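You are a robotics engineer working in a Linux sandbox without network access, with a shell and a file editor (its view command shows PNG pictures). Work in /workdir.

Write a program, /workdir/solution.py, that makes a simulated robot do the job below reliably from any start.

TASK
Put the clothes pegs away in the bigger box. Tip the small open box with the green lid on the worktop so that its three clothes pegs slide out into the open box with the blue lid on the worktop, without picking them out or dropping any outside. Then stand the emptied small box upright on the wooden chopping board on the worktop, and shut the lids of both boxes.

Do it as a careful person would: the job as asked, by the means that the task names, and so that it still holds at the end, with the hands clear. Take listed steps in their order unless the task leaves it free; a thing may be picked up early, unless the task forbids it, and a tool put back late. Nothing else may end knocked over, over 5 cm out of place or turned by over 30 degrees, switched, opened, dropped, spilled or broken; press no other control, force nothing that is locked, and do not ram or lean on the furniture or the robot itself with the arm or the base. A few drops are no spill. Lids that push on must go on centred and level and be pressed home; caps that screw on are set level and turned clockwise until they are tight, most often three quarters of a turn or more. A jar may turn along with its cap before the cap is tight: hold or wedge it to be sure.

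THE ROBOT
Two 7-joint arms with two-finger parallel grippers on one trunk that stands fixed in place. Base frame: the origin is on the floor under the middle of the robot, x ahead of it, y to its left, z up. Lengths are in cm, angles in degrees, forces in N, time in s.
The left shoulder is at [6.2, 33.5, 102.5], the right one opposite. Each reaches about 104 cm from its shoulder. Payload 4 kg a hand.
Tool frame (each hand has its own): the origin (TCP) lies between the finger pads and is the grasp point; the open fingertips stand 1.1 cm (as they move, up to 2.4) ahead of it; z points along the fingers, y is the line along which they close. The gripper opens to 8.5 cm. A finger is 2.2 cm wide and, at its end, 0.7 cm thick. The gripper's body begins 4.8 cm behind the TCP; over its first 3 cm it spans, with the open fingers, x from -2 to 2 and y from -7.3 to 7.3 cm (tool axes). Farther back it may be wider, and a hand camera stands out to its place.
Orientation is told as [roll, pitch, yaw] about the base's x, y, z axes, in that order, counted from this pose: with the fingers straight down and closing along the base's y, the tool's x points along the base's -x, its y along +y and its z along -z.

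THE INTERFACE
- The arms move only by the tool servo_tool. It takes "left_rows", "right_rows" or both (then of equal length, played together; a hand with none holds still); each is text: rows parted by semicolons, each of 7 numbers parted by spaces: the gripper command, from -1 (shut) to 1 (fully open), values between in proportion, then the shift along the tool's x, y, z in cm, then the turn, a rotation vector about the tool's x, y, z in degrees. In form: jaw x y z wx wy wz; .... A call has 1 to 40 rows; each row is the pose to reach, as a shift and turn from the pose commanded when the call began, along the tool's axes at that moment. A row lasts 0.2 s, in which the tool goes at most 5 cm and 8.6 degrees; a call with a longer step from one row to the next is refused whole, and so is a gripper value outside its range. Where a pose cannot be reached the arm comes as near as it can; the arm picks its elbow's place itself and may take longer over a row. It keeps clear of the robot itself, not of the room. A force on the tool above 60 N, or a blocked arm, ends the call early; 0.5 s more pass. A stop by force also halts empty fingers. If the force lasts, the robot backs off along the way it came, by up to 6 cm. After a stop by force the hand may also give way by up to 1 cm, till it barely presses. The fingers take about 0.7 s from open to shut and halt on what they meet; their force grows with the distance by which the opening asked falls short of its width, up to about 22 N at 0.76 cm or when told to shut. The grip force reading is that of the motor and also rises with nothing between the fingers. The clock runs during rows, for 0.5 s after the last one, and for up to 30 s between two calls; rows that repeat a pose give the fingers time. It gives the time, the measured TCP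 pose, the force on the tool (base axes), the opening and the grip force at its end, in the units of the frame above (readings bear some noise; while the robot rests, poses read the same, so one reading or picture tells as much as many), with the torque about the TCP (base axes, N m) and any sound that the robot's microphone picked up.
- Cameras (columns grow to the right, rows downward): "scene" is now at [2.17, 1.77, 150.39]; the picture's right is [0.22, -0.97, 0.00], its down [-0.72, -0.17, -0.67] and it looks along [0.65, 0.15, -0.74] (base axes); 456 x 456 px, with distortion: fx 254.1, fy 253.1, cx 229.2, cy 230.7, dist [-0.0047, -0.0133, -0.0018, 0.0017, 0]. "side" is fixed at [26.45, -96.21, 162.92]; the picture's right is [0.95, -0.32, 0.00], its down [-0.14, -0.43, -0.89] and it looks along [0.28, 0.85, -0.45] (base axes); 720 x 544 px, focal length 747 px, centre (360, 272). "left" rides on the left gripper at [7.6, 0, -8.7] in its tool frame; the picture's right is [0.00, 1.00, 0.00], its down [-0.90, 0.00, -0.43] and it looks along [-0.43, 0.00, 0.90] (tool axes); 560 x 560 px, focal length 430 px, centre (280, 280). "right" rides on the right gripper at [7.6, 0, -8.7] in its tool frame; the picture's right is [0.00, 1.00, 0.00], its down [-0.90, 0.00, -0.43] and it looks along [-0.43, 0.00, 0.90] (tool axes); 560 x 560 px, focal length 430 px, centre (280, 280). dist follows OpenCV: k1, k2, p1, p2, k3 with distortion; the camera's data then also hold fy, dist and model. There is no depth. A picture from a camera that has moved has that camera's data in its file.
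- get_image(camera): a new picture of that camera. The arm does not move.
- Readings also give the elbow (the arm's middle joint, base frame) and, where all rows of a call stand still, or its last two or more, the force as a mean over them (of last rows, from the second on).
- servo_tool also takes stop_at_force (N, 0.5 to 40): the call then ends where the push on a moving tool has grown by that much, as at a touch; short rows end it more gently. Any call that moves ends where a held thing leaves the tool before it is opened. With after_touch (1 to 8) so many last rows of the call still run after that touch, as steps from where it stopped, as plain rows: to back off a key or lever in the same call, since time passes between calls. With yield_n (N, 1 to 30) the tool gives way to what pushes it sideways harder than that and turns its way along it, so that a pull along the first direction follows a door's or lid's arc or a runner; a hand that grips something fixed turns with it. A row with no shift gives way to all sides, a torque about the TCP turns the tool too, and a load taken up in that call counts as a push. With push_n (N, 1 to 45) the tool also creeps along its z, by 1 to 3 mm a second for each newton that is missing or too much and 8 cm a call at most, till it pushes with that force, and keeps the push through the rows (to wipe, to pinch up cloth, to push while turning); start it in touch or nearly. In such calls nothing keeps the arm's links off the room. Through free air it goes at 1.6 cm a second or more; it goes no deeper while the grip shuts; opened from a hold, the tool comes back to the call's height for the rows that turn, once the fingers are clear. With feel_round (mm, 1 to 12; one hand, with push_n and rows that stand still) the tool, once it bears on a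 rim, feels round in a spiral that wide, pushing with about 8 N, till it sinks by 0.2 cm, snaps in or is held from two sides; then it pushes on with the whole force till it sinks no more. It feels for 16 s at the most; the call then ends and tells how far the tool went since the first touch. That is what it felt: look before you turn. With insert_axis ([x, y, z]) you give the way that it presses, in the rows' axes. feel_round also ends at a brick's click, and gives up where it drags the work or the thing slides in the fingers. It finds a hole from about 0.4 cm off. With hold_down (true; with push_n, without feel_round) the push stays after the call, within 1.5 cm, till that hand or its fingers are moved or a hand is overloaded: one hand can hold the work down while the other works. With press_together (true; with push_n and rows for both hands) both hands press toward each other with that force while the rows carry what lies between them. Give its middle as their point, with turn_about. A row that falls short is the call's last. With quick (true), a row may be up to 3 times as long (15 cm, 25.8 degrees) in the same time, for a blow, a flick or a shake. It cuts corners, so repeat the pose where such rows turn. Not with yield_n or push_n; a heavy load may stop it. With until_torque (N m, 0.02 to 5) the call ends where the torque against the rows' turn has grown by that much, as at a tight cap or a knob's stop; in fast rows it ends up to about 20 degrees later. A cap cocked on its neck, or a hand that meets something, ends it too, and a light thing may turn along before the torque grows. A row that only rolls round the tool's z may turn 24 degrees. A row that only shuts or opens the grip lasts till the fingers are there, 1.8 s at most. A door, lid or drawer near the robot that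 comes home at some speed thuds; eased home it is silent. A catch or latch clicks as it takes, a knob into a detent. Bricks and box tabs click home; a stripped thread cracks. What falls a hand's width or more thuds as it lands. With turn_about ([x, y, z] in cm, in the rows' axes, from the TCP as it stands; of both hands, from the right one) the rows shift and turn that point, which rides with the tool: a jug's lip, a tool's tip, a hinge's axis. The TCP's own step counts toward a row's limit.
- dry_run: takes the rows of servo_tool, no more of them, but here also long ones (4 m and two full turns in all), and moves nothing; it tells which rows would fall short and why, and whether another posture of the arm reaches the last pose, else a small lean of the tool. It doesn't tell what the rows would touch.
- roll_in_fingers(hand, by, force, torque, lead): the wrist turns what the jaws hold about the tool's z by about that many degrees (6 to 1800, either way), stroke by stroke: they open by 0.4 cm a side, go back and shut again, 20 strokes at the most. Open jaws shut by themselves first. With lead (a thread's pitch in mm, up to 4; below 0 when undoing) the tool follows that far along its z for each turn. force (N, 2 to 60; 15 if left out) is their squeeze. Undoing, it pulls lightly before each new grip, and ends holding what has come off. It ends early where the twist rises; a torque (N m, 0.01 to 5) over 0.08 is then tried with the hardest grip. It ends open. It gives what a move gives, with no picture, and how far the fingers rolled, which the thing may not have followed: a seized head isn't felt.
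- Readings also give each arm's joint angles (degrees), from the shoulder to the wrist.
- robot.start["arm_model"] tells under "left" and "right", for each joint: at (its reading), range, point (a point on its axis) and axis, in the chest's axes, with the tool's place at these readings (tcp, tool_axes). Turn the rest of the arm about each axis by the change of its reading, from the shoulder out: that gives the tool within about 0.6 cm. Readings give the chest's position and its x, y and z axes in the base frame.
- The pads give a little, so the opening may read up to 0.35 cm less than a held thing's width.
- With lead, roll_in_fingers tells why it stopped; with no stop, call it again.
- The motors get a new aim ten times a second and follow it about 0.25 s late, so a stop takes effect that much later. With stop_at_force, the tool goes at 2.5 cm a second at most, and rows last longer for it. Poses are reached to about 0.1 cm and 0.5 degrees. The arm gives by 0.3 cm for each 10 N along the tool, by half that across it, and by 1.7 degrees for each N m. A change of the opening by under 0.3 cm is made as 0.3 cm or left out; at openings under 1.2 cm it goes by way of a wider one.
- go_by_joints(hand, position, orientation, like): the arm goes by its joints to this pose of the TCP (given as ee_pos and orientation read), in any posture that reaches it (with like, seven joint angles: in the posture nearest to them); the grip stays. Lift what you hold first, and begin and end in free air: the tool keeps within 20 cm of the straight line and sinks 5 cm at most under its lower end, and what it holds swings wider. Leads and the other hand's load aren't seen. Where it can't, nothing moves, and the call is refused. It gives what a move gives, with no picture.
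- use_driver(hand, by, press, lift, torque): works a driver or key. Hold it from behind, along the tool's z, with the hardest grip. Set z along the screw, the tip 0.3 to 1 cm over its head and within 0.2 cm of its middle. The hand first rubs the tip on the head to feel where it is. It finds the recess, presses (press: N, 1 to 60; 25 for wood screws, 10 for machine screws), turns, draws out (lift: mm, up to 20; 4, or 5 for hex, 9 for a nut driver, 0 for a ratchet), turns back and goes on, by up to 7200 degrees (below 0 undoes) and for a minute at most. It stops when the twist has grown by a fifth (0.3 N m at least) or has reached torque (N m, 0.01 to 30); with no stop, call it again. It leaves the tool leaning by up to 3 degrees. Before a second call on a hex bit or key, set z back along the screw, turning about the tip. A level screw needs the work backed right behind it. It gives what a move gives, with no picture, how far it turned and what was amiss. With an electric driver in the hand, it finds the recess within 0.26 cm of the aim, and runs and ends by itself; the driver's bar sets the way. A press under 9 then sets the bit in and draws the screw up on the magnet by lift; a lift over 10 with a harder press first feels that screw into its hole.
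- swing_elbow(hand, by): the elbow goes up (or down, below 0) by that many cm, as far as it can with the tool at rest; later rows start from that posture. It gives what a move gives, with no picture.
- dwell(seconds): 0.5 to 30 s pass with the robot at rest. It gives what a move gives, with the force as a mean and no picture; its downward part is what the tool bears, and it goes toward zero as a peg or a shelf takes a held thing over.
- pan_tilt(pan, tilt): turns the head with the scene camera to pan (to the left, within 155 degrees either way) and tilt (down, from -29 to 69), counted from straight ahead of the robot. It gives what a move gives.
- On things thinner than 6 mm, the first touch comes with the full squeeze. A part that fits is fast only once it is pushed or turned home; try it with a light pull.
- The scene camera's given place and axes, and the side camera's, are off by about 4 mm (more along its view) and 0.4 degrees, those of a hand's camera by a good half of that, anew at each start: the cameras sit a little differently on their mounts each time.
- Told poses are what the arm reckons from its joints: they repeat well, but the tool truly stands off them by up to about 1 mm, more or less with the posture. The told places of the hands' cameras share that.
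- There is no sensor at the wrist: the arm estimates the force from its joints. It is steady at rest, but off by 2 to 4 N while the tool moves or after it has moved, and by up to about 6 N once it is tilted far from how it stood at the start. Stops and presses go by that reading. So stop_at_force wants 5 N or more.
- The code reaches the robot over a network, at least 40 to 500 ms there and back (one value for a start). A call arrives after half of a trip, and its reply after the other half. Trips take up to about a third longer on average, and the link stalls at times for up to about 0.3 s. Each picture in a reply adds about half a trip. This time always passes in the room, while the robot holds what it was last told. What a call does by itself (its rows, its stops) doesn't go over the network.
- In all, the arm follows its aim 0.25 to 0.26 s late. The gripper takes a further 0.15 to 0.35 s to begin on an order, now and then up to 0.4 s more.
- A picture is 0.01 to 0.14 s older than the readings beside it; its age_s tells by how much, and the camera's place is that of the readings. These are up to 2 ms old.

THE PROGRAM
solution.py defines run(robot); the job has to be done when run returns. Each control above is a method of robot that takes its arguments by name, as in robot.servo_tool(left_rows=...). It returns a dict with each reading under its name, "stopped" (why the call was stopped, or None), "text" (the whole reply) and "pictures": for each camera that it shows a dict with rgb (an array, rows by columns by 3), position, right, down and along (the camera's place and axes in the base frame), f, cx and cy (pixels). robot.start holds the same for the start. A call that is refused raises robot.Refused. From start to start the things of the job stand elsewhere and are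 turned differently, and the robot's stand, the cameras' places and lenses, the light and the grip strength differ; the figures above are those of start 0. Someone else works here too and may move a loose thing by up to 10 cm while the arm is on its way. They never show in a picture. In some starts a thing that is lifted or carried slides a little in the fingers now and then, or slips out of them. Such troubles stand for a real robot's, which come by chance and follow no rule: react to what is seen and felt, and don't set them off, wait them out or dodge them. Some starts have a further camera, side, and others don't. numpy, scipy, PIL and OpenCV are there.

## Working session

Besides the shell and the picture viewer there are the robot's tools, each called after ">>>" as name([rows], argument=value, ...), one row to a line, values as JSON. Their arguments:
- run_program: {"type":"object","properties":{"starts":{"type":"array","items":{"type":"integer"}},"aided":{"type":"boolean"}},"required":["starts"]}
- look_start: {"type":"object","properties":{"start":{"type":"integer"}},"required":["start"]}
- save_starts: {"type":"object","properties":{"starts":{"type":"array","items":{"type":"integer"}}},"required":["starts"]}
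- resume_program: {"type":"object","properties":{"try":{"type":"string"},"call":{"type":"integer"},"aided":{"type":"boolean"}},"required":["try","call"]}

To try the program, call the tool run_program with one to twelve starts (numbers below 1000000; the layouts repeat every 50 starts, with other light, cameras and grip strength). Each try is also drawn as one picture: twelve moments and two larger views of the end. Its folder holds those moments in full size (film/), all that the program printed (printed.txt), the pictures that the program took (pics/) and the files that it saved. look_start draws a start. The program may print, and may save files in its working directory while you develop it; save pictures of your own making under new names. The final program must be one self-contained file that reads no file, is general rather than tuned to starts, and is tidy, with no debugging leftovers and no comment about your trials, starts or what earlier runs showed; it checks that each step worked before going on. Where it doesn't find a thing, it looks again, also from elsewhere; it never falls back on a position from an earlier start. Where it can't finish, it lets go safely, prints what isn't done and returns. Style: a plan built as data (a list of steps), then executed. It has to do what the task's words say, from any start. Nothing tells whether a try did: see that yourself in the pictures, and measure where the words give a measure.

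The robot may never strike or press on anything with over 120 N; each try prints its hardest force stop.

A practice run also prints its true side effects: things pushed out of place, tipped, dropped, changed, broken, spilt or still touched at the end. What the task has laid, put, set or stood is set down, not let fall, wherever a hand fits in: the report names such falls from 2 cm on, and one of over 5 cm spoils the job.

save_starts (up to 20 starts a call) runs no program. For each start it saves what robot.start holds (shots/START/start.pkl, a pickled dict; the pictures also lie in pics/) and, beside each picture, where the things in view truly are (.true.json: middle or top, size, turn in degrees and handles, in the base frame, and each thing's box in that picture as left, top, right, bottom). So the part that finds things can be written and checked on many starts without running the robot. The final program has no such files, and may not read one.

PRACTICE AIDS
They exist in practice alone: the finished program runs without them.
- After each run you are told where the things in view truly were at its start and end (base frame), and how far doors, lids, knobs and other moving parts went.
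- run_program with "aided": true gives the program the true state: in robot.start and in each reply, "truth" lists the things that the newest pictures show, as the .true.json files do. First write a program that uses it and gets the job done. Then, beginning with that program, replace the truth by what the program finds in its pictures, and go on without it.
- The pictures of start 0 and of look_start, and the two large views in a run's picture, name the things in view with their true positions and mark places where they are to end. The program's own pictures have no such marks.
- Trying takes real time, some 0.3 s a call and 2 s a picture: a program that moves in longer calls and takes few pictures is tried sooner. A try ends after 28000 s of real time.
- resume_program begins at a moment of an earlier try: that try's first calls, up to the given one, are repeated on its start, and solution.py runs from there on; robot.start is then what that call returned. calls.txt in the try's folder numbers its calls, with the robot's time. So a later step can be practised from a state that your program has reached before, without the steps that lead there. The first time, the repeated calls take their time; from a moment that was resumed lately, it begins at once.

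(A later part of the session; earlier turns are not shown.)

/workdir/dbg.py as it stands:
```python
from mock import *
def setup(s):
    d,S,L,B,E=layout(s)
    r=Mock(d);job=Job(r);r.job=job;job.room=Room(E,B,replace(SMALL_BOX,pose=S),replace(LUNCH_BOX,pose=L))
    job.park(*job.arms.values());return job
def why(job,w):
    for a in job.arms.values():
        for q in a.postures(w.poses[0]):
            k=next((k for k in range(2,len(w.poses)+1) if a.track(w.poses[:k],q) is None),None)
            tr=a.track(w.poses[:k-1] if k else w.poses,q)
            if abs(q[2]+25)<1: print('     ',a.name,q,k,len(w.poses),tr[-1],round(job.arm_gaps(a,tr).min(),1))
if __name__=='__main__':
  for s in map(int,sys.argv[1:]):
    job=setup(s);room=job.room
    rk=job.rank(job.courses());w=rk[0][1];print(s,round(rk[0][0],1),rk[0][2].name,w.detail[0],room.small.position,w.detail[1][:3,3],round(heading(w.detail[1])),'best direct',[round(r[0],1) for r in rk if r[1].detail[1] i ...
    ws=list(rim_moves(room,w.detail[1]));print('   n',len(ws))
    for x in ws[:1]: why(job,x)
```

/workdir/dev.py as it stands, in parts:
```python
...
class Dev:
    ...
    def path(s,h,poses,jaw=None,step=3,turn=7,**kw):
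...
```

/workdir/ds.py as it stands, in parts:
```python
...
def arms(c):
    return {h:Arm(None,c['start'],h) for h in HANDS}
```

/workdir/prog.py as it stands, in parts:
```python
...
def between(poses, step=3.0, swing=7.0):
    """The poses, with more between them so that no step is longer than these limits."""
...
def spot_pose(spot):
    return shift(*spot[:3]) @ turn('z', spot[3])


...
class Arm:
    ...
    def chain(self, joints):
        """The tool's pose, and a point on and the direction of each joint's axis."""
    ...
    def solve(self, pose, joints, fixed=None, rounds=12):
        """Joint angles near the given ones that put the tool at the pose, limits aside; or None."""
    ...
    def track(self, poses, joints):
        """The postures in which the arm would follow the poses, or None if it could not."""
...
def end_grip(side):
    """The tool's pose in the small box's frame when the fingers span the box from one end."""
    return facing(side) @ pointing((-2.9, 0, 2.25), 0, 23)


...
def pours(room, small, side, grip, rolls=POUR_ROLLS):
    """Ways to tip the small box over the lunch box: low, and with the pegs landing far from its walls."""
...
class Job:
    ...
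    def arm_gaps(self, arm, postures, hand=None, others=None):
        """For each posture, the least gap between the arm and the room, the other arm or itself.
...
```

>>> run_program(starts=[10,12,15,17,53,18,19,20], aided=true)

```text
start 10: the program ran to its end; ended at 259 s after 148 calls; force stops 0; side effects: none; picture: runs/016_start10/film.png
truly, at the start (base frame, cm): snack box middle [47.0, 0.0, 94.2], turned 0.0 degrees; lunch box middle [45.8, -26.3, 95.0], turned 131.0 degrees; clothes peg middle [47.0, 2.0, 92.9], turned 0.0 degrees; clothes peg middle [47.0, 0.0, 92.9], turned 0.0 degrees; clothes peg middle [47.0, -2.0, 92.9], turned 0.0 degrees; bamboo chopping board middle [54.6, 37.0, 92.6], turned -105.0 degrees; snack box lid middle [47.0, 5.9, 100.4], turned to 115.0 degrees (shut 0.0, open 115.0); lunch box lid middle [39.2, -32.0, 103.7], turned to 115.0 degrees (shut 0.0, open 115.0); clothes peg jaw middle [47.0, 2.0, 93.8], turned to -0.0 degrees (shut 0.0, open 13.0); clothes peg jaw middle [47.0, 0.0, 93.8], turned to -0.0 degrees (shut 0.0, open 13.0); clothes peg jaw middle [47.0, -2.0, 93.8], turned to -0.0 degrees (shut 0.0, open 13.0); sticky note middle [58.9, -3.5, 150.5], turned -90.0 degrees
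truly, at the end (base frame, cm): snack box middle [55.5, 37.5, 95.5], turned -120.0 degrees; lunch box middle [45.9, -26.3, 95.0], turned 131.0 degrees; clothes peg middle [49.1, -22.5, 92.9], turned 129.0 degrees; bamboo chopping board middle [54.6, 37.0, 92.6], turned -105.0 degrees; snack box lid middle [55.3, 37.6, 98.1], turned to -0.0 degrees (shut 0.0, open 115.0); lunch box lid middle [46.0, -26.2, 98.3], turned to -0.0 degrees (shut 0.0, open 115.0); clothes peg jaw middle [43.3, -26.4, 92.9], turned to -0.0 degrees (shut 0.0, open 13.0); sticky note middle [58.9, -3.5, 150.5], turned -90.0 degrees; clothes peg jaw middle [48.4, -23.0, 92.9], turned to -0.0 degrees (shut 0.0, open 13.0)
truly, parts that move: snack box lid turns from 0 (shut) to 115 (open) degrees: 115 at the start, -0 to 115 on the way, -0 at the end; lunch box lid turns from 0 (shut) to 115 (open) degrees: 115 at the start, -0 to 115 on the way, -0 at the end; clothes peg jaw turns from 0 (shut) to 13 (open) degrees: -0 at the start, -0 to -0 on the way, -0 at the end; clothes peg jaw turns from 0 (shut) to 13 (open) degrees: -0 at the start, -0 to -0 on the way, -0 at the end; clothes peg jaw turns from 0 (shut) to 13 (open) degrees: -0 at the start, -0 to -0 on the way, -0 at the end; food box cupboard drawer slides from 0 (shut) to 410 (open) mm: 0 at the start, 0 to 0 on the way, 0 at the end; bowl cupboard drawer slides from 0 (shut) to 410 (open) mm: 0 at the start, 0 to 0 on the way, 0 at the end; clothes peg jaw turns from 0 (shut) to 13 (open) degrees: -0 at the start, -0 to -0 on the way, -0 at the end
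The pegs are in the lunch box, the small box stands on the board and both lids are shut.
time 255.7 calls 148

start 12: the program ran to its end; ended at 245 s after 129 calls; force stops 0; side effects: none; picture: runs/016_start12/film.png
truly, at the start (base frame, cm): snack box middle [47.0, 0.0, 94.2], turned 0.0 degrees; lunch box middle [46.6, -34.0, 95.0], turned -30.0 degrees; clothes peg middle [47.0, 2.0, 92.9], turned 0.0 degrees; clothes peg middle [47.0, 0.0, 92.9], turned 0.0 degrees; clothes peg middle [47.0, -2.0, 92.9], turned 0.0 degrees; bamboo chopping board middle [48.9, 44.5, 92.6], turned -5.0 degrees; snack box lid middle [47.0, 5.9, 100.4], turned to 115.0 degrees (shut 0.0, open 115.0); lunch box lid middle [51.0, -26.5, 103.7], turned to 115.0 degrees (shut 0.0, open 115.0); clothes peg jaw middle [47.0, 2.0, 93.8], turned to -0.0 degrees (shut 0.0, open 13.0); clothes peg jaw middle [47.0, 0.0, 93.8], turned to -0.0 degrees (shut 0.0, open 13.0); clothes peg jaw middle [47.0, -2.0, 93.8], turned to -0.0 degrees (shut 0.0, open 13.0); sticky note middle [58.9, -3.5, 150.5], turned -90.0 degrees
truly, at the end (base frame, cm): snack box middle [49.4, 44.4, 95.5], turned 44.0 degrees; lunch box middle [46.6, -34.1, 95.0], turned -30.0 degrees; bamboo chopping board middle [48.9, 44.5, 92.6], turned -4.0 degrees; snack box lid middle [49.5, 44.3, 98.1], turned to -0.0 degrees (shut 0.0, open 115.0); lunch box lid middle [46.5, -34.2, 98.3], turned to -0.0 degrees (shut 0.0, open 115.0); clothes peg jaw middle [46.3, -32.4, 92.6], turned to -0.0 degrees (shut 0.0, open 13.0); clothes peg jaw middle [47.5, -32.4, 92.6], turned to -0.0 degrees (shut 0.0, open 13.0); clothes peg jaw middle [49.4, -33.3, 92.6], turned to -0.0 degrees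 (shut 0.0, open 13.0); sticky note middle [58.9, -3.5, 150.5], turned -90.0 degrees
truly, parts that move: snack box lid turns from 0 (shut) to 115 (open) degrees: 115 at the start, -0 to 115 on the way, -0 at the end; lunch box lid turns from 0 (shut) to 115 (open) degrees: 115 at the start, -0 to 115 on the way, -0 at the end; clothes peg jaw turns from 0 (shut) to 13 (open) degrees: -0 at the start, -0 to -0 on the way, -0 at the end; clothes peg jaw turns from 0 (shut) to 13 (open) degrees: -0 at the start, -0 to -0 on the way, -0 at the end; clothes peg jaw turns from 0 (shut) to 13 (open) degrees: -0 at the start, -0 to -0 on the way, -0 at the end; clothes peg jaw turns from 0 (shut) to 13 (open) degrees: -0 at the start, -0 to -0 on the way, -0 at the end; bowl cupboard drawer slides from 0 (shut) to 410 (open) mm: 0 at the start, 0 to 0 on the way, 0 at the end; food box cupboard drawer slides from 0 (shut) to 410 (open) mm: 0 at the start, 0 to 0 on the way, 0 at the end
The pegs are in the lunch box, the small box stands on the board and both lids are shut.
time 242.4 calls 129

start 15: the program ran to its end; ended at 257 s after 134 calls; force stops 0; side effects: none; picture: runs/016_start15/film.png
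truly, at the start (base frame, cm): snack box middle [47.0, -5.0, 94.2], turned 0.0 degrees; lunch box middle [76.3, -24.1, 95.0], turned -33.0 degrees; clothes peg middle [47.0, -3.0, 92.9], turned 0.0 degrees; clothes peg middle [47.0, -5.0, 92.9], turned 0.0 degrees; clothes peg middle [47.0, -7.0, 92.9], turned 0.0 degrees; bamboo chopping board middle [51.1, 32.4, 92.6], turned -146.0 degrees; snack box lid middle [47.0, 0.9, 100.4], turned to 115.0 degrees (shut 0.0, open 115.0); lunch box lid middle [81.0, -16.8, 103.7], turned to 115.0 degrees (shut 0.0, open 115.0); clothes peg jaw middle [47.0, -3.0, 93.8], turned to -0.0 degrees (shut 0.0, open 13.0); clothes peg jaw middle [47.0, -5.0, 93.8], turned to -0.0 degrees (shut 0.0, open 13.0); clothes peg jaw middle [47.0, -7.0, 93.8], turned to -0.0 degrees (shut 0.0, open 13.0); sticky note middle [58.9, -8.5, 150.5], turned -90.0 degrees
truly, at the end (base frame, cm): snack box middle [51.4, 32.1, 95.5], turned 59.0 degrees; lunch box middle [76.2, -24.2, 95.0], turned -33.0 degrees; clothes peg middle [72.8, -27.6, 92.9], turned -28.0 degrees; clothes peg middle [73.6, -25.9, 92.9], turned -24.0 degrees; clothes peg middle [74.2, -24.0, 92.9], turned -20.0 degrees; bamboo chopping board middle [51.1, 32.4, 92.6], turned -146.0 degrees; snack box lid middle [51.5, 32.0, 98.1], turned to -0.0 degrees (shut 0.0, open 115.0); lunch box lid middle [76.2, -24.3, 98.3], turned to -0.0 degrees (shut 0.0, open 115.0); sticky note middle [58.9, -8.5, 150.5], turned -90.0 degrees
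truly, parts that move: snack box lid turns from 0 (shut) to 115 (open) degrees: 115 at the start, -0 to 115 on the way, -0 at the end; lunch box lid turns from 0 (shut) to 115 (open) degrees: 115 at the start, -0 to 115 on the way, -0 at the end; clothes peg jaw turns from 0 (shut) to 13 (open) degrees: -0 at the start, -0 to -0 on the way, -0 at the end; clothes peg jaw turns from 0 (shut) to 13 (open) degrees: -0 at the start, -0 to -0 on the way, -0 at the end; clothes peg jaw turns from 0 (shut) to 13 (open) degrees: -0 at the start, -0 to -0 on the way, -0 at the end; clothes peg jaw turns from 0 (shut) to 13 (open) degrees: -0 at the start, -0 to -0 on the way, -0 at the end; back right hob knob turns from 0 (shut) to 240 (open) degrees: -0 at the start, -0 to -0 on the way, -0 at the end; front right hob knob turns from 0 (shut) to 240 (open) degrees: -0 at the start, -0 to -0 on the way, -0 at the end
tip the pegs into the lunch box: the lunch box is no longer where it was
The pegs are in the lunch box, the small box stands on the board and both lids are shut.
time 251.9 calls 134

start 17: the program ran to its end; ended at 357 s after 209 calls; force stops 0; side effects: none; picture: runs/016_start17/film.png
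truly, at the start (base frame, cm): snack box middle [47.0, 5.0, 94.2], turned 0.0 degrees; lunch box middle [39.5, -32.7, 95.2], turned 106.0 degrees; clothes peg middle [47.0, 7.0, 92.9], turned 0.0 degrees; clothes peg middle [47.0, 5.0, 92.9], turned 0.0 degrees; clothes peg middle [47.0, 3.0, 92.9], turned 0.0 degrees; bamboo chopping board middle [51.6, 46.8, 92.6], turned 170.0 degrees; snack box lid middle [47.0, 10.9, 100.4], turned to 115.0 degrees (shut 0.0, open 115.0); lunch box lid middle [31.0, -35.1, 103.7], turned to 115.0 degrees (shut 0.0, open 115.0); clothes peg jaw middle [47.0, 7.0, 93.8], turned to -0.0 degrees (shut 0.0, open 13.0); clothes peg jaw middle [47.0, 5.0, 93.8], turned to -0.0 degrees (shut 0.0, open 13.0); clothes peg jaw middle [47.0, 3.0, 93.8], turned to -0.0 degrees (shut 0.0, open 13.0); sticky note middle [59.0, 1.5, 150.5], turned -90.0 degrees
truly, at the end (base frame, cm): snack box middle [50.9, 47.0, 95.5], turned 152.0 degrees; lunch box middle [39.7, -32.7, 95.1], turned 106.0 degrees; clothes peg middle [44.4, -35.1, 93.0], turned 98.0 degrees; bamboo chopping board middle [51.6, 46.8, 92.6], turned 170.0 degrees; snack box lid middle [51.0, 47.1, 98.1], turned to -0.0 degrees (shut 0.0, open 115.0); lunch box lid middle [39.8, -32.6, 98.4], turned to -0.0 degrees (shut 0.0, open 115.0); red checked tea towel middle [55.8, -58.2, 136.2], its own corners [[55.0, -53.6, 121.7], [54.4, -62.2, 120.7], [56.2, -63.0, 121.2], [55.8, -54.2, 120.5]], 6% lying open; clothes peg jaw middle [45.2, -35.0, 93.0], turned to -0.0 degrees (shut 0.0, open 13.0); sticky note middle [59.0, 1.5, 150.5], turned -90.0 degrees
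truly, parts that move: snack box lid turns from 0 (shut) to 115 (open) degrees: 115 at the start, -0 to 115 on the way, -0 at the end; lunch box lid turns from 0 (shut) to 115 (open) degrees: 115 at the start, -0 to 115 on the way, -0 at the end; clothes peg jaw turns from 0 (shut) to 13 (open) degrees: -0 at the start, -0 to -0 on the way, -0 at the end; clothes peg jaw turns from 0 (shut) to 13 (open) degrees: -0 at the start, -0 to -0 on the way, -0 at the end; clothes peg jaw turns from 0 (shut) to 13 (open) degrees: -0 at the start, -0 to -0 on the way, -0 at the end; bowl cupboard drawer slides from 0 (shut) to 410 (open) mm: 0 at the start, 0 to 0 on the way, 0 at the end; food box cupboard drawer slides from 0 (shut) to 410 (open) mm: 0 at the start, 0 to 0 on the way, 0 at the end; clothes peg jaw turns from 0 (shut) to 13 (open) degrees: -0 at the start, -0 to -0 on the way, -0 at the end
The pegs are in the lunch box, the small box stands on the board and both lids are shut.
time 356.4 calls 209

start 53: the program ran to its end; ended at 198 s after 125 calls; force stops 0; side effects: none; picture: runs/016_start53/film.png
truly, at the start (base frame, cm): snack box middle [47.0, 0.0, 94.2], turned 0.0 degrees; lunch box middle [67.7, -16.0, 95.0], turned 56.0 degrees; clothes peg middle [47.0, 2.0, 92.9], turned 0.0 degrees; clothes peg middle [47.0, 0.0, 92.9], turned 0.0 degrees; clothes peg middle [47.0, -2.0, 92.9], turned 0.0 degrees; bamboo chopping board middle [43.7, 40.7, 92.6], turned -90.0 degrees; snack box lid middle [47.0, 5.9, 100.4], turned to 115.0 degrees (shut 0.0, open 115.0); lunch box lid middle [60.5, -11.2, 103.7], turned to 115.0 degrees (shut 0.0, open 115.0); clothes peg jaw middle [47.0, 2.0, 93.8], turned to -0.0 degrees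 (shut 0.0, open 13.0); clothes peg jaw middle [47.0, 0.0, 93.8], turned to -0.0 degrees (shut 0.0, open 13.0); clothes peg jaw middle [47.0, -2.0, 93.8], turned to -0.0 degrees (shut 0.0, open 13.0); sticky note middle [58.9, -3.5, 150.5], turned -90.0 degrees
truly, at the end (base frame, cm): snack box middle [43.7, 40.5, 95.5], turned 42.0 degrees; lunch box middle [67.8, -16.0, 95.0], turned 56.0 degrees; clothes peg middle [69.0, -21.6, 92.9], turned 41.0 degrees; clothes peg middle [66.4, -18.7, 92.9], turned 55.0 degrees; clothes peg middle [64.9, -17.2, 92.9], turned 46.0 degrees; bamboo chopping board middle [43.7, 40.7, 92.6], turned -90.0 degrees; snack box lid middle [43.8, 40.4, 98.1], turned to -0.0 degrees (shut 0.0, open 115.0); lunch box lid middle [68.0, -16.1, 98.3], turned to -0.0 degrees (shut 0.0, open 115.0); sticky note middle [58.9, -3.5, 150.5], turned -90.0 degrees
truly, parts that move: snack box lid turns from 0 (shut) to 115 (open) degrees: 115 at the start, -0 to 115 on the way, -0 at the end; lunch box lid turns from 0 (shut) to 115 (open) degrees: 115 at the start, -0 to 115 on the way, -0 at the end; clothes peg jaw turns from 0 (shut) to 13 (open) degrees: -0 at the start, -0 to -0 on the way, -0 at the end; clothes peg jaw turns from 0 (shut) to 13 (open) degrees: -0 at the start, -0 to -0 on the way, -0 at the end; clothes peg jaw turns from 0 (shut) to 13 (open) degrees: -0 at the start, -0 to -0 on the way, -0 at the end; bowl cupboard drawer slides from 0 (shut) to 410 (open) mm: 0 at the start, 0 to 0 on the way, 0 at the end; food box cupboard drawer slides from 0 (shut) to 410 (open) mm: 0 at the start, 0 to 0 on the way, 0 at the end; clothes peg jaw turns from 0 (shut) to 13 (open) degrees: -0 at the start, -0 to -0 on the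 way, -0 at the end
The pegs are in the lunch box, the small box stands on the board and both lids are shut.
time 195.9 calls 125

start 18: the program ran to its end; ended at 113 s after 52 calls; force stops 0; side effects: snack box tipped; snack box is still touched; picture: runs/016_start18/film.png
truly, at the start (base frame, cm): snack box middle [47.0, 5.0, 94.2], turned 0.0 degrees; lunch box middle [69.5, -4.7, 95.0], turned 41.0 degrees; clothes peg middle [47.0, 7.0, 92.9], turned 0.0 degrees; clothes peg middle [47.0, 5.0, 92.9], turned 0.0 degrees; clothes peg middle [47.0, 3.0, 92.9], turned 0.0 degrees; bamboo chopping board middle [51.9, 44.3, 92.6], turned 65.0 degrees; snack box lid middle [47.0, 10.9, 100.4], turned to 115.0 degrees (shut 0.0, open 115.0); lunch box lid middle [63.8, 1.9, 103.7], turned to 115.0 degrees (shut 0.0, open 115.0); clothes peg jaw middle [47.0, 3.0, 93.8], turned to -0.0 degrees (shut 0.0, open 13.0); clothes peg jaw middle [47.0, 5.0, 93.8], turned to -0.0 degrees (shut 0.0, open 13.0); clothes peg jaw middle [47.0, 7.0, 93.8], turned to -0.0 degrees (shut 0.0, open 13.0); sticky note middle [58.9, 1.5, 150.5], turned -90.0 degrees
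truly, at the end (base frame, cm): snack box middle [66.2, -3.3, 107.6], turned 39.0 degrees; lunch box middle [69.5, -4.7, 95.0], turned 41.0 degrees; clothes peg middle [73.2, -7.1, 92.9], turned 42.0 degrees; clothes peg middle [71.1, -6.2, 92.9], turned 45.0 degrees; clothes peg middle [69.5, -5.1, 92.9], turned 50.0 degrees; bamboo chopping board middle [51.9, 44.3, 92.6], turned 65.0 degrees; snack box lid middle [71.7, -9.3, 109.9], turned to 113.9 degrees (shut 0.0, open 115.0); lunch box lid middle [63.8, 1.9, 103.7], turned to 115.0 degrees (shut 0.0, open 115.0); clothes peg jaw middle [68.8, -4.5, 92.9], turned to -0.0 degrees (shut 0.0, open 13.0); clothes peg jaw middle [70.5, -5.7, 92.9], turned to -0.0 degrees (shut 0.0, open 13.0); clothes peg jaw middle [72.6, -6.5, 92.9], turned to -0.0 degrees (shut 0.0, open 13.0); tomato middle [87.3, 0.3, 94.4], turned 0.0 degrees; food box cupboard drawer middle [55.0, -21.5, 79.3], slid to 0.0 (shut 0.0, open 41.0); water bottle middle [97.0, -10.5, 104.6], turned -70.0 degrees; spotted mug middle [81.0, -33.6, 97.4], turned -130.0 degrees; lid middle [97.0, -10.5, 116.8], turned -70.0 degrees
truly, parts that move: snack box lid turns from 0 (shut) to 115 (open) degrees: 115 at the start, 113.9 to 115 on the way, 113.9 at the end; lunch box lid turns from 0 (shut) to 115 (open) degrees: 115 at the start, 115 to 115 on the way, 115 at the end; clothes peg jaw turns from 0 (shut) to 13 (open) degrees: -0 at the start, -0 to -0 on the way, -0 at the end; clothes peg jaw turns from 0 (shut) to 13 (open) degrees: -0 at the start, -0 to -0 on the way, -0 at the end; clothes peg jaw turns from 0 (shut) to 13 (open) degrees: -0 at the start, -0 to -0 on the way, -0 at the end; bowl cupboard drawer slides from 0 (shut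) to 410 (open) mm: 0 at the start, 0 to 0 on the way, 0 at the end; food box cupboard drawer slides from 0 (shut) to 410 (open) mm: 0 at the start, 0 to 0 on the way, 0 at the end; clothes peg jaw turns from 0 (shut) to 13 (open) degrees: -0 at the start, -0 to -0 on the way, -0 at the end
tip the pegs into the lunch box: the right arm stopped short (stopped in row 3 (right hand): the arm was blocked (upper arm on something outside); the commanded pose is now the measured one)
tip the pegs into the lunch box: there is no room to put the small box down
tip the pegs into the lunch box: there is no room to put the small box down
tip the pegs into the lunch box: there is no room to put the small box down
tip the pegs into the lunch box: there is no room to put the small box down
tip the pegs into the lunch box: there is no room to put the small box down
tip the pegs into the lunch box: there is no room to put the small box down
tip the pegs into the lunch box: there is no room to put the small box down
while letting go: there is no room to put the small box down
Not done: tip the pegs into the lunch box; stand the small box on the board; shut the small box; shut the lunch box; take the hands away and check.
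time 67.5 calls 52

start 19: the program ran to its end; ended at 281 s after 148 calls; force stops 0; side effects: none; picture: runs/016_start19/film.png
truly, at the start (base frame, cm): snack box middle [52.0, 0.0, 94.2], turned 0.0 degrees; lunch box middle [53.8, -12.0, 95.0], turned 178.0 degrees; clothes peg middle [52.0, 2.0, 92.9], turned 0.0 degrees; clothes peg middle [52.0, 0.0, 92.9], turned 0.0 degrees; clothes peg middle [52.0, -2.0, 92.9], turned 0.0 degrees; bamboo chopping board middle [57.0, 42.8, 92.6], turned -13.0 degrees; snack box lid middle [52.0, 5.9, 100.4], turned to 115.0 degrees (shut 0.0, open 115.0); lunch box lid middle [53.5, -20.7, 103.7], turned to 115.0 degrees (shut 0.0, open 115.0); clothes peg jaw middle [52.0, 2.0, 93.8], turned to -0.0 degrees (shut 0.0, open 13.0); clothes peg jaw middle [52.0, 0.0, 93.8], turned to -0.0 degrees (shut 0.0, open 13.0); clothes peg jaw middle [52.0, -2.0, 93.8], turned to -0.0 degrees (shut 0.0, open 13.0); sticky note middle [63.9, -3.5, 150.5], turned -90.0 degrees
truly, at the end (base frame, cm): snack box middle [56.5, 42.1, 95.5], turned -120.0 degrees; lunch box middle [53.8, -11.9, 95.0], turned 178.0 degrees; clothes peg middle [54.7, -9.6, 93.5], turned -174.0 degrees; clothes peg middle [54.0, -12.6, 93.5], turned -179.0 degrees; bamboo chopping board middle [57.0, 42.8, 92.6], turned -13.0 degrees; snack box lid middle [56.4, 42.2, 98.1], turned to -0.0 degrees (shut 0.0, open 115.0); lunch box lid middle [53.8, -11.8, 98.3], turned to -0.0 degrees (shut 0.0, open 115.0); sticky note middle [63.9, -3.5, 150.5], turned -90.0 degrees
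truly, parts that move: snack box lid turns from 0 (shut) to 115 (open) degrees: 115 at the start, -0 to 115 on the way, -0 at the end; lunch box lid turns from 0 (shut) to 115 (open) degrees: 115 at the start, -0 to 115 on the way, -0 at the end; clothes peg jaw turns from 0 (shut) to 13 (open) degrees: -0 at the start, -0 to -0 on the way, -0 at the end; clothes peg jaw turns from 0 (shut) to 13 (open) degrees: -0 at the start, -0 to -0 on the way, -0 at the end; clothes peg jaw turns from 0 (shut) to 13 (open) degrees: -0 at the start, -0 to -0 on the way, -0 at the end; bowl cupboard drawer slides from 0 (shut) to 410 (open) mm: 0 at the start, 0 to 0 on the way, 0 at the end; food box cupboard drawer slides from 0 (shut) to 410 (open) mm: 0 at the start, 0 to 0 on the way, 0 at the end; clothes peg jaw turns from 0 (shut) to 13 (open) degrees: -0 at the start, -0 to -0 on the way, -0 at the end
The pegs are in the lunch box, the small box stands on the board and both lids are shut.
time 277.1 calls 148

start 20: the program ran to its end; ended at 194 s after 120 calls; force stops 0; side effects: none; picture: runs/016_start20/film.png
truly, at the start (base frame, cm): snack box middle [47.0, 5.0, 94.2], turned 0.0 degrees; lunch box middle [66.9, -16.0, 95.0], turned 147.0 degrees; clothes peg middle [47.0, 7.0, 92.9], turned 0.0 degrees; clothes peg middle [47.0, 5.0, 92.9], turned 0.0 degrees; clothes peg middle [47.0, 3.0, 92.9], turned 0.0 degrees; bamboo chopping board middle [53.3, 51.7, 92.6], turned 1.0 degrees; snack box lid middle [47.0, 10.9, 100.4], turned to 115.0 degrees (shut 0.0, open 115.0); lunch box lid middle [62.1, -23.3, 103.7], turned to 115.0 degrees (shut 0.0, open 115.0); clothes peg jaw middle [47.0, 7.0, 93.8], turned to -0.0 degrees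 (shut 0.0, open 13.0); clothes peg jaw middle [47.0, 5.0, 93.8], turned to -0.0 degrees (shut 0.0, open 13.0); sticky note middle [58.9, 1.5, 150.5], turned -90.0 degrees; clothes peg jaw middle [47.0, 3.0, 93.8], turned to -0.0 degrees (shut 0.0, open 13.0)
truly, at the end (base frame, cm): snack box middle [53.5, 51.3, 95.5], turned 45.0 degrees; lunch box middle [67.0, -15.9, 95.0], turned 147.0 degrees; clothes peg middle [63.6, -18.8, 93.5], turned -41.0 degrees; clothes peg middle [64.1, -17.8, 93.5], turned -41.0 degrees; bamboo chopping board middle [53.3, 51.7, 92.6], turned 1.0 degrees; snack box lid middle [53.6, 51.2, 98.1], turned to -0.0 degrees (shut 0.0, open 115.0); lunch box lid middle [67.1, -15.8, 98.3], turned to -0.0 degrees (shut 0.0, open 115.0); red checked tea towel middle [55.8, -58.2, 136.2], its own corners [[55.0, -53.6, 121.7], [54.4, -62.2, 120.7], [56.2, -63.0, 121.2], [55.8, -54.2, 120.5]], 6% lying open; sticky note middle [58.9, 1.5, 150.5], turned -90.0 degrees
truly, parts that move: snack box lid turns from 0 (shut) to 115 (open) degrees: 115 at the start, -0 to 115 on the way, -0 at the end; lunch box lid turns from 0 (shut) to 115 (open) degrees: 115 at the start, -0 to 115 on the way, -0 at the end; clothes peg jaw turns from 0 (shut) to 13 (open) degrees: -0 at the start, -0 to -0 on the way, -0 at the end; clothes peg jaw turns from 0 (shut) to 13 (open) degrees: -0 at the start, -0 to -0 on the way, -0 at the end; clothes peg jaw turns from 0 (shut) to 13 (open) degrees: -0 at the start, -0 to -0 on the way, -0 at the end; food box cupboard drawer slides from 0 (shut) to 410 (open) mm: 0 at the start, 0 to 0 on the way, 0 at the end; bowl cupboard drawer slides from 0 (shut) to 410 (open) mm: 0 at the start, 0 to 0 on the way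, 0 at the end; clothes peg jaw turns from 0 (shut) to 13 (open) degrees: -0 at the start, -0 to -0 on the way, -0 at the end
The pegs are in the lunch box, the small box stands on the board and both lids are shut.
time 191.8 calls 120
```

```bash
cd /workdir; python3 summ.py 016 | cut -c1-700
```

```text
016_start10 move/rim:r c1.5 y180 p90 | grip/box:l c3.9 y29 p23 | [56]grip[-0.3  0.  -0.7][ 0.   0.8 -0. ] | lunch box c3.9 (-1, -50, 4, 2.7) | [61]grip[-0.4  0.  -0.8][ 0.5  0.6 -0. ] | [63]thud | [65]grip[-0.4  0.  -0.9][ 0.6  1.  -0. ] | [69]grip[-0.4  0.  -1. ][ 0.8  1.4 -0. ] | board c0.9 | [74]grip[-0.4  0.  -0.9][0.8 2.4 0. ] | reach/green lid:r c0.6 y75 p27 | reach/green lid:l c0.0 y-45 p62 | [118]click | reach/blue lid:r c0.0 y60 p76 | [138]click maxerr [0.4 0.2 0.8 2.3]
016_start12 grip/box:r c5.1 y0 p23 | [31]dqNone | lunch box c5.8 (1, 60, 12, 1.4) | reach/green lid:l c1.5 y-13 p61 | [75]dqNone | [77]dqNone | reach/green lid:l c0.0 y75 p62 | [91]click | reach/blue lid:l c0.5 y-75 p50 | [116]click maxerr [0.2 0.5 1.  2.1]
016_start15 
   ??[11] locate True lunch [ 79.2 -26.3 92. ] -36.0 lid 119.1 ERR [ 2.9 -2.2] -3.0 lid 4.1 tilt 0 0.4s
   | grip/box:l c5.2 y-0 p23 | [32]grip[-0.1 -0.  -0.7][0.6 0.4 0. ] | lunch box c4.9 (1, -30, 4, 2.6) | [36]MOVED | 
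   !![36] SETBACK the lunch box is no longer where it was
   | lunch box c4.1 (1, -30, 4, 2.6) | [44]thud, thud | [46]grip[-0.1 -0.  -0.7][ 0.7 -0.2 -0. ] | [50]grip[-0.1 -0.  -0.8][ 0.5  0.1 -0. ] | board c0.9 | reach/green lid:r c0.4 y51 p18 | reach/green lid:l c0.0 y-60 p62 | [100]click | reach/blue lid:l c4.4 y-60 p32 | [122]click maxerr [2.9 2.2 3.  4.1]
016_start17 move/rim:r c1.5 y180 p90 | grip/box:l c6.8 y30 p23 | [66]grip[-0.2  0.  -0.9][-0.4  1.  -0. ] | [67]grip[-0.2  0.  -1. ][-0.3  1.2 -0. ] | lunch box c6.8 (-1, -70, 22, 2.6) | [100]grip[-0.2  0.  -0.9][-0.3  1.6 -0. ] | [102]thud | [104]grip[-0.2  0.  -0.9][-0.2  1.6 -0. ] | [108]grip[-0.2  0.  -1. ][-0.1  1.7 -0. ] | board c0.9 | [114]grip[-0.3  0.  -1. ][-0.1  1.4 -0. ] | reach/green lid:l c0.9 y-6 p40 | reach/green lid:l c0.0 y-60 p62 | [151]click | reach/blue lid:r c0.0 y15 p76 | [193]click maxerr [0.5 0.6 0.5 1.4]
016_start18 grip/box:r c4.7 y0 p23 | lunch box c4.7 (1, 40, 12, 3.1) | [36]thud, thud | [36]dq11 | [37]dq65 | 
   !![37] SETBACK the right arm stopped short (stopped in row 3 (right hand): the arm was blocked (upper arm on something outside); the commanded pose is now th
   | 
   !![39] SETBACK there is no room to put the small box down
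   | 
   !![41] SETBACK there is no room to put the small box down
   | 
   !![43] SETBACK there is no room to put the small box down
   | 
   !![45] SETBACK there is no room to put the small box down
   | 
   !![47] SETBACK there is no room to put the small box down
   | 
   !![49] SETBACK there is no room to put the small box down
   | 
   !![51] SETBACK there is no room to put the small box down
   maxerr [0.3 0.4 0.3 0.4]
016_start19 move/rim:l c3.2 y-90 p90 | grip/box:l c4.3 y30 p23 | lunch box c4.3 (-1, 0, 12, 3.0) | [59]grip[-0.2  0.  -0.7][ 0.   0.9 -0. ] | [61]thud, thud | [67]grip[-0.2  0.  -0.7][ 0.3  1.1 -0. ] | board c0.9 | [72]grip[-0.5  0.  -1.9][1.5 3.8 0. ] | reach/green lid:r c0.4 y70 p18 | reach/green lid:l c0.0 y-45 p62 | [118]click | reach/blue lid:r c0.0 y60 p62 | [138]click maxerr [0.5 0.3 1.2 2.1]
016_start20 grip/box:r c9.9 y-0 p23 | lunch box c9.8 (1, -40, 4, 2.5) | [37]thud | board c0.6 | reach/green lid:l c1.2 y9 p52 | reach/green lid:l c0.0 y60 p62 | [87]click | reach/blue lid:r c0.6 y15 p50 | [108]click maxerr [0.2 0.3 0.6 1.1]
016_start53 grip/box:r c10.6 y-0 p23 | lunch box c10.9 (1, 40, 4, 1.7) | [37]thud, thud | board c0.6 | reach/green lid:l c1.5 y-13 p61 | reach/green lid:l c0.0 y15 p76 | [90]click | reach/blue lid:r c0.6 y15 p50 | [114]click | 
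   ??[125] locate True small [44.2 41.2 93.3] 42.1 lid -0.7 ERR [0.5 0.7] 0.1 lid -0.7 tilt 0 2.1s
   maxerr [0.5 0.7 0.7 1.6]
```

```bash
cd /workdir; sed -E 's/ +/ /g' runs/016_start18/log.txt | grep -av "] pic" | sed -n '/STEP tip/,/^\[ 39/p' | cut -c1-260;  sed -E 's/ +/ /g' runs/016_start12/log.txt | grep -a "dq None" | cut -c1-200; sed -n 36,39p runs/016_start18/calls.txt | cut -c1-400
```

```text
[ 28 48.6] STEP tip the pegs into the lunch box
[ 29 48.6] grip [-0.2 -0. -0. ] [-0. 0.1 0. ] [-0.5 0.1 0.1] pegs [[47.3, 6.9, 93.0], [47.3, 4.9, 93.0], [47.2, 2.9, 93.0]]
[ 30 56.0] servo r 27 j-1.0 [ 60.4 -3. 112.5] err [0.1 0. 0. ] F [ 1.8 -0.4 -2. ] w 8.0 [-31.5 30.7 -72.9 112.5 -41. -15.4 67.3] dq 1 
[ 30 56.0] carry reach over the lunch box c4.7 (1, 40, 12, 3.1) 0.3s
[ 33 56.0] locate True lunch [69.4 -4.3 92. ] 41.3 lid 115.2 ERR [-0.1 0.4] 0.3 lid 0.2 tilt 0 0.2s
[ 34 56.0] grip [-0.2 0. 0. ] [-0.1 0.4 -0. ] [-0.5 -0.2 0.2] pegs [[62.0, 0.4, 111.2], [63.2, -1.1, 111.2], [64.5, -2.7, 111.2]]
[ 35 61.4] servo r 18 j-1.0 [ 61.2 -3. 108.8] err [ 0. -0.1 -0.1] F [ 4. -1.7 0.8] w 8.0 [-36.7 49.6 -70.7 104.9 -71.7 12.5 46.6] dq 2 
[ 36 66.5] servo r 31 j-1.0 [ 63.6 -5.4 107.8] err [-0.5 0.5 0.7] F [ 2.5 0.2 -0.7] w 8.0 [ -38.5 96.3 -106.5 110.2 -58.2 -22.1 31.9] dq 11 stopped in row 23 (right hand): the arm was blocked (upper arm on something outside); the heard: thud, thud
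[ 37 67.5] servo r 22 j-1.0 [ 63.6 -5.4 108.2] err [ 3.3 -2.4 -4.3] F [ 3.1 -0.6 0.2] w 8.0 [ -38.5 96.3 -106.6 110. -58.1 -21.5 31.3] dq 65 stopped in row 3 (right hand): the arm was blocked (upper arm on something outside); the c
[ 37 67.5] SETBACK the right arm stopped short (stopped in row 3 (right hand): the arm was blocked (upper arm on something outside); the commanded pose is now the measured one)
[ 37 67.5] STEP tip the pegs into the lunch box
[ 38 67.5] grip [-0.2 0. 0.3] [-0. 0.6 -0. ] [-0.4 -0.6 -0. ] pegs [[73.2, -7.1, 92.9], [71.1, -6.2, 92.9]]
[ 39 67.5] grip [-0.2 0. 0.2] [ 0.1 0.4 -0. ] [-0.4 -0.6 -0. ] pegs [[73.2, -7.1, 92.9], [71.1, -6.2, 92.9]]
[ 39 67.5] STEP tip the pegs into the lunch box
[ 40 67.5] grip [-0.2 0. 0.2] [ 0.1 0.5 -0. ] [-0.4 -0.6 -0. ] pegs [[73.2, -7.1, 92.9], [71.1, -6.2, 92.9]]
[ 41 67.5] grip [-0.2 0. 0.2] [ 0.1 0.4 -0. ] [-0.4 -0.6 -0. ] pegs [[73.2, -7.1, 92.9], [71.1, -6.2, 92.9]]
[ 41 67.5] SETBACK there is no room to put the small box down
[ 41 67.5] STEP tip the pegs into the lunch box
[ 42 67.5] grip [-0.2 0. 0.2] [ 0.1 0.5 -0. ] [-0.4 -0.6 -0. ] pegs [[73.2, -7.1, 92.9], [71.1, -6.2, 92.9]]
[ 43 67.5] grip [-0.2 0. 0.2] [ 0.1 0.4 -0. ] [-0.4 -0.6 -0. ] pegs [[73.2, -7.1, 92.9], [71.1, -6.2, 92.9]]
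[ 43 67.5] SETBACK there is no room to put the small box down
[ 43 67.5] STEP tip the pegs into the lunch box
[ 44 67.5] grip [-0.2 0. 0.2] [ 0.1 0.4 -0. ] [-0.4 -0.6 -0. ] pegs [[73.2, -7.1, 92.9], [71.1, -6.2, 92.9]]
[ 45 67.5] grip [-0.2 0. 0.2] [ 0.1 0.5 -0. ] [-0.4 -0.6 -0. ] pegs [[73.2, -7.1, 92.9], [71.1, -6.2, 92.9]]
[ 45 67.5] SETBACK there is no room to put the small box down
[ 45 67.5] STEP tip the pegs into the lunch box
[ 46 67.5] grip [-0.2 0. 0.2] [ 0.1 0.5 -0. ] [-0.4 -0.6 -0. ] pegs [[73.2, -7.1, 92.9], [71.1, -6.2, 92.9]]
[ 47 67.5] grip [-0.2 0. 0.2] [ 0. 0.6 -0. ] [-0.4 -0.6 -0. ] pegs [[73.2, -7.1, 92.9], [71.1, -6.2, 92.9]]
[ 47 67.5] SETBACK there is no room to put the small box down
[ 47 67.5] STEP tip the pegs into the lunch box
[ 48 67.5] grip [-0.2 0. 0.1] [-0.2 0.9 -0. ] [-0.3 -0.5 -0. ] pegs [[73.2, -7.1, 92.9], [71.1, -6.2, 92.9]]
[ 49 67.5] grip [-0.2 0. 0.1] [-0.2 0.9 -0. ] [-0.3 -0.5 -0. ] pegs [[73.2, -7.1, 92.9], [71.1, -6.2, 92.9]]
[ 49 67.5] SETBACK there is no room to put the small box down
[ 49 67.5] STEP tip the pegs into the lunch box
[ 50 67.5] grip [-0.2 0. 0.2] [-0.1 0.8 -0. ] [-0.3 -0.5 -0. ] pegs [[73.2, -7.1, 92.9], [71.1, -6.2, 92.9]]
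[ 51 67.5] grip [-0.2 0. 0.1] [-0.1 0.8 -0. ] [-0.3 -0.5 -0. ] pegs [[73.2, -7.1, 92.9], [71.1, -6.2, 92.9]]
[ 51 67.5] SETBACK there is no room to put the small box down
[ 52 67.5] grip [-0.2 0. 0.1] [-0.2 1. -0. ] [-0.3 -0.5 -0. ] pegs [[73.2, -7.1, 92.9], [71.1, -6.2, 92.9]]
[ 52 67.5] END
[ 31 66.6] servo r 31 j-1.0 [ 36.9 -35.9 101. ] err [0.1 0.1 0.1] F [ 1.1 3.7 -0.6] w 8.0 [ 69.3 -57.8 97.3 128.5 -14.2 45.6 102.6] dq None 
[ 75 163.7] servo l 23 j-1.0 [ 47.4 40.5 101.9] err [-0. 0. -0.] F [ 0.4 -0.9 8.3] w 0.56 [ -0.6 45.4 -32.4 77.3 51.7 114.9 -71.6] dq None 
[ 77 166.6] servo l 4 j-0.6 [ 49.5 35.9 105.2] err [-0.1 0. -0. ] F [ 1.7 -1.7 3.1] w 1.89 [ 13.1 44.6 -14.6 66. 44.8 116.7 -61.4] dq None 
36 66.5 s servo_tool
37 67.5 s servo_tool
38 67.6 s get_image
39 71.4 s get_image
```

View /workdir/runs/016_start18/film.png

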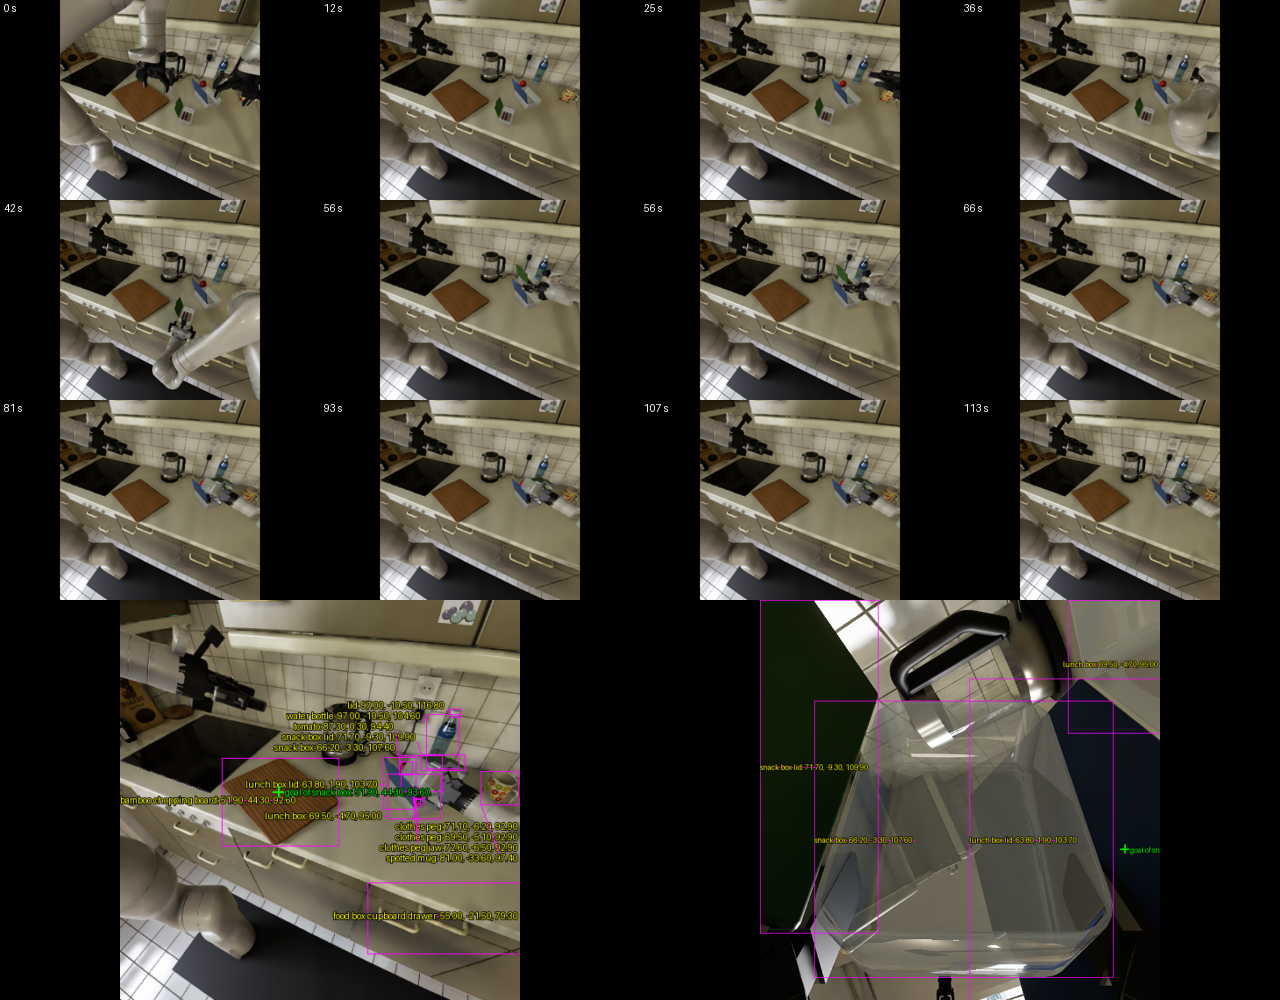

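```bash
cd /workdir; cat > /tmp/c.py <<'E'
import sys; sys.path.insert(0,'/workdir')
from dbg import *
j=setup(18);a=j.arms['right']
j.room.lunch=replace(j.room.lunch,pose=spot_pose([69.4,-4.3,92,41.3]))
w=[w for w in pours(j.room,j.room.small,1,end_grip(1)) if w.detail[:3]==(1,40,12)][0]
q0=a.solve(w.poses[0],np.array([-31.5,30.7,-72.9,112.5,-41.,-15.4,67.3]));print(q0,w.poses[0][:3,3])
for name,ps in (('coarse',w.poses),('fine',between(w.poses,1,3)),('finer',between(w.poses,.5,1))):
    t=a.track(ps,q0);print(name)
    for q in t[np.linspace(0,len(t)-1,9).astype(int)]: print('  ',q,a.chain(q)[1][3],j.arm_gaps(a,[q]))
q=np.array([-38.5,96.3,-106.5,110.2,-58.2,-22.1,31.9]);print(a.chain(q)[1][3],j.arm_gaps(a,[q]),j.room.edge)
E
python3 /tmp/c.py
```

```text
[-28.7  30.4 -70.4 110.7 -42.1 -14.6  68.1] [ 61.1  -2.2 112.8]
coarse
   [-28.7  30.4 -70.4 110.7 -42.1 -14.6  68.1] [ 23.7 -43.8 139.1] [11.3]
   [-29.7  30.5 -67.8 107.2 -50.5  -3.6  63.7] [ 23.6 -44.1 139. ] [11.3]
   [-29.   30.6 -62.5 104.2 -56.9   7.6  57.2] [ 23.9 -43.9 139. ] [11.3]
   [-28.2  33.  -58.3 102.  -61.5  15.4  48.1] [ 25.4 -44.3 138.1] [11.1]
   [-31.1  40.7 -61.4 102.1 -69.3  17.5  45.5] [ 28.7 -47.7 134.8] [10.4]
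   [-35.4  52.  -69.4 103.8 -81.1  14.4  50.9] [ 32.2 -52.8 128.8] [7.6]
   [ -37.6   62.   -73.8  105.6 -100.1   14.5   62.7] [ 34.6 -56.3 122.8] [5.]
   [ -37.7   67.   -71.4  108.2 -115.7   23.8   65.1] [ 35.9 -57.3 119.5] [4.5]
   [ -37.7   69.5  -71.   109.6 -121.5   28.    64.2] [ 36.4 -57.7 117.8] [4.9]
fine
   [-28.7  30.4 -70.4 110.7 -42.1 -14.6  68.1] [ 23.7 -43.8 139.1] [11.3]
   [-29.8  30.5 -67.5 106.9 -51.   -2.7  63. ] [ 23.6 -44.2 139. ] [11.3]
   [-29.   31.  -61.9 103.8 -57.2   8.9  55.3] [ 24.1 -44.  138.8] [11.3]
   [-28.3  33.8 -58.2 101.7 -61.4  16.3  46. ] [ 25.8 -44.6 137.7] [11.]
   [-31.7  41.8 -62.6 102.2 -69.3  16.9  45.2] [ 29.  -48.3 134.2] [10.3]
   [-35.9  53.5 -70.8 103.8 -81.1  13.5  50.7] [ 32.5 -53.4 128. ] [7.2]
   [ -37.6   62.1  -73.9  105.6 -100.1   14.4   62.7] [ 34.6 -56.3 122.7] [5.]
   [ -37.6   65.6  -71.4  107.6 -112.3   22.    65.1] [ 35.6 -57.  120.4] [4.5]
   [ -37.6   69.2  -70.7  109.6 -121.4   28.3   63.9] [ 36.4 -57.6 118. ] [4.9]
finer
   [-28.7  30.4 -70.4 110.7 -42.1 -14.6  68.1] [ 23.7 -43.8 139.1] [11.3]
   [-29.7  30.5 -67.6 107.1 -50.5  -3.2  63.2] [ 23.6 -44.1 139. ] [11.3]
   [-29.   30.9 -62.2 103.9 -56.7   8.4  55.5] [ 24.1 -44.  138.9] [11.3]
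   [-28.4  33.4 -58.7 101.9 -60.6  15.3  47. ] [ 25.6 -44.5 137.9] [11.1]
   [-31.1  40.5 -61.7 102.  -67.6  17.1  44.5] [ 28.6 -47.7 134.8] [10.5]
   [-35.4  51.9 -70.  103.6 -78.7  13.5  49.7] [ 32.1 -52.8 128.9] [7.7]
   [-37.6  61.3 -74.5 105.3 -96.9  12.9  61.3] [ 34.4 -56.1 123.2] [5.2]
   [ -37.5   65.3  -71.4  107.5 -111.7   21.7   65.1] [ 35.5 -56.9 120.6] [4.5]
   [ -37.6   69.2  -70.7  109.6 -121.3   28.4   63.8] [ 36.4 -57.6 118. ] [4.9]
[ 37.9 -60.1  98.5] [-0.] 33.2
```

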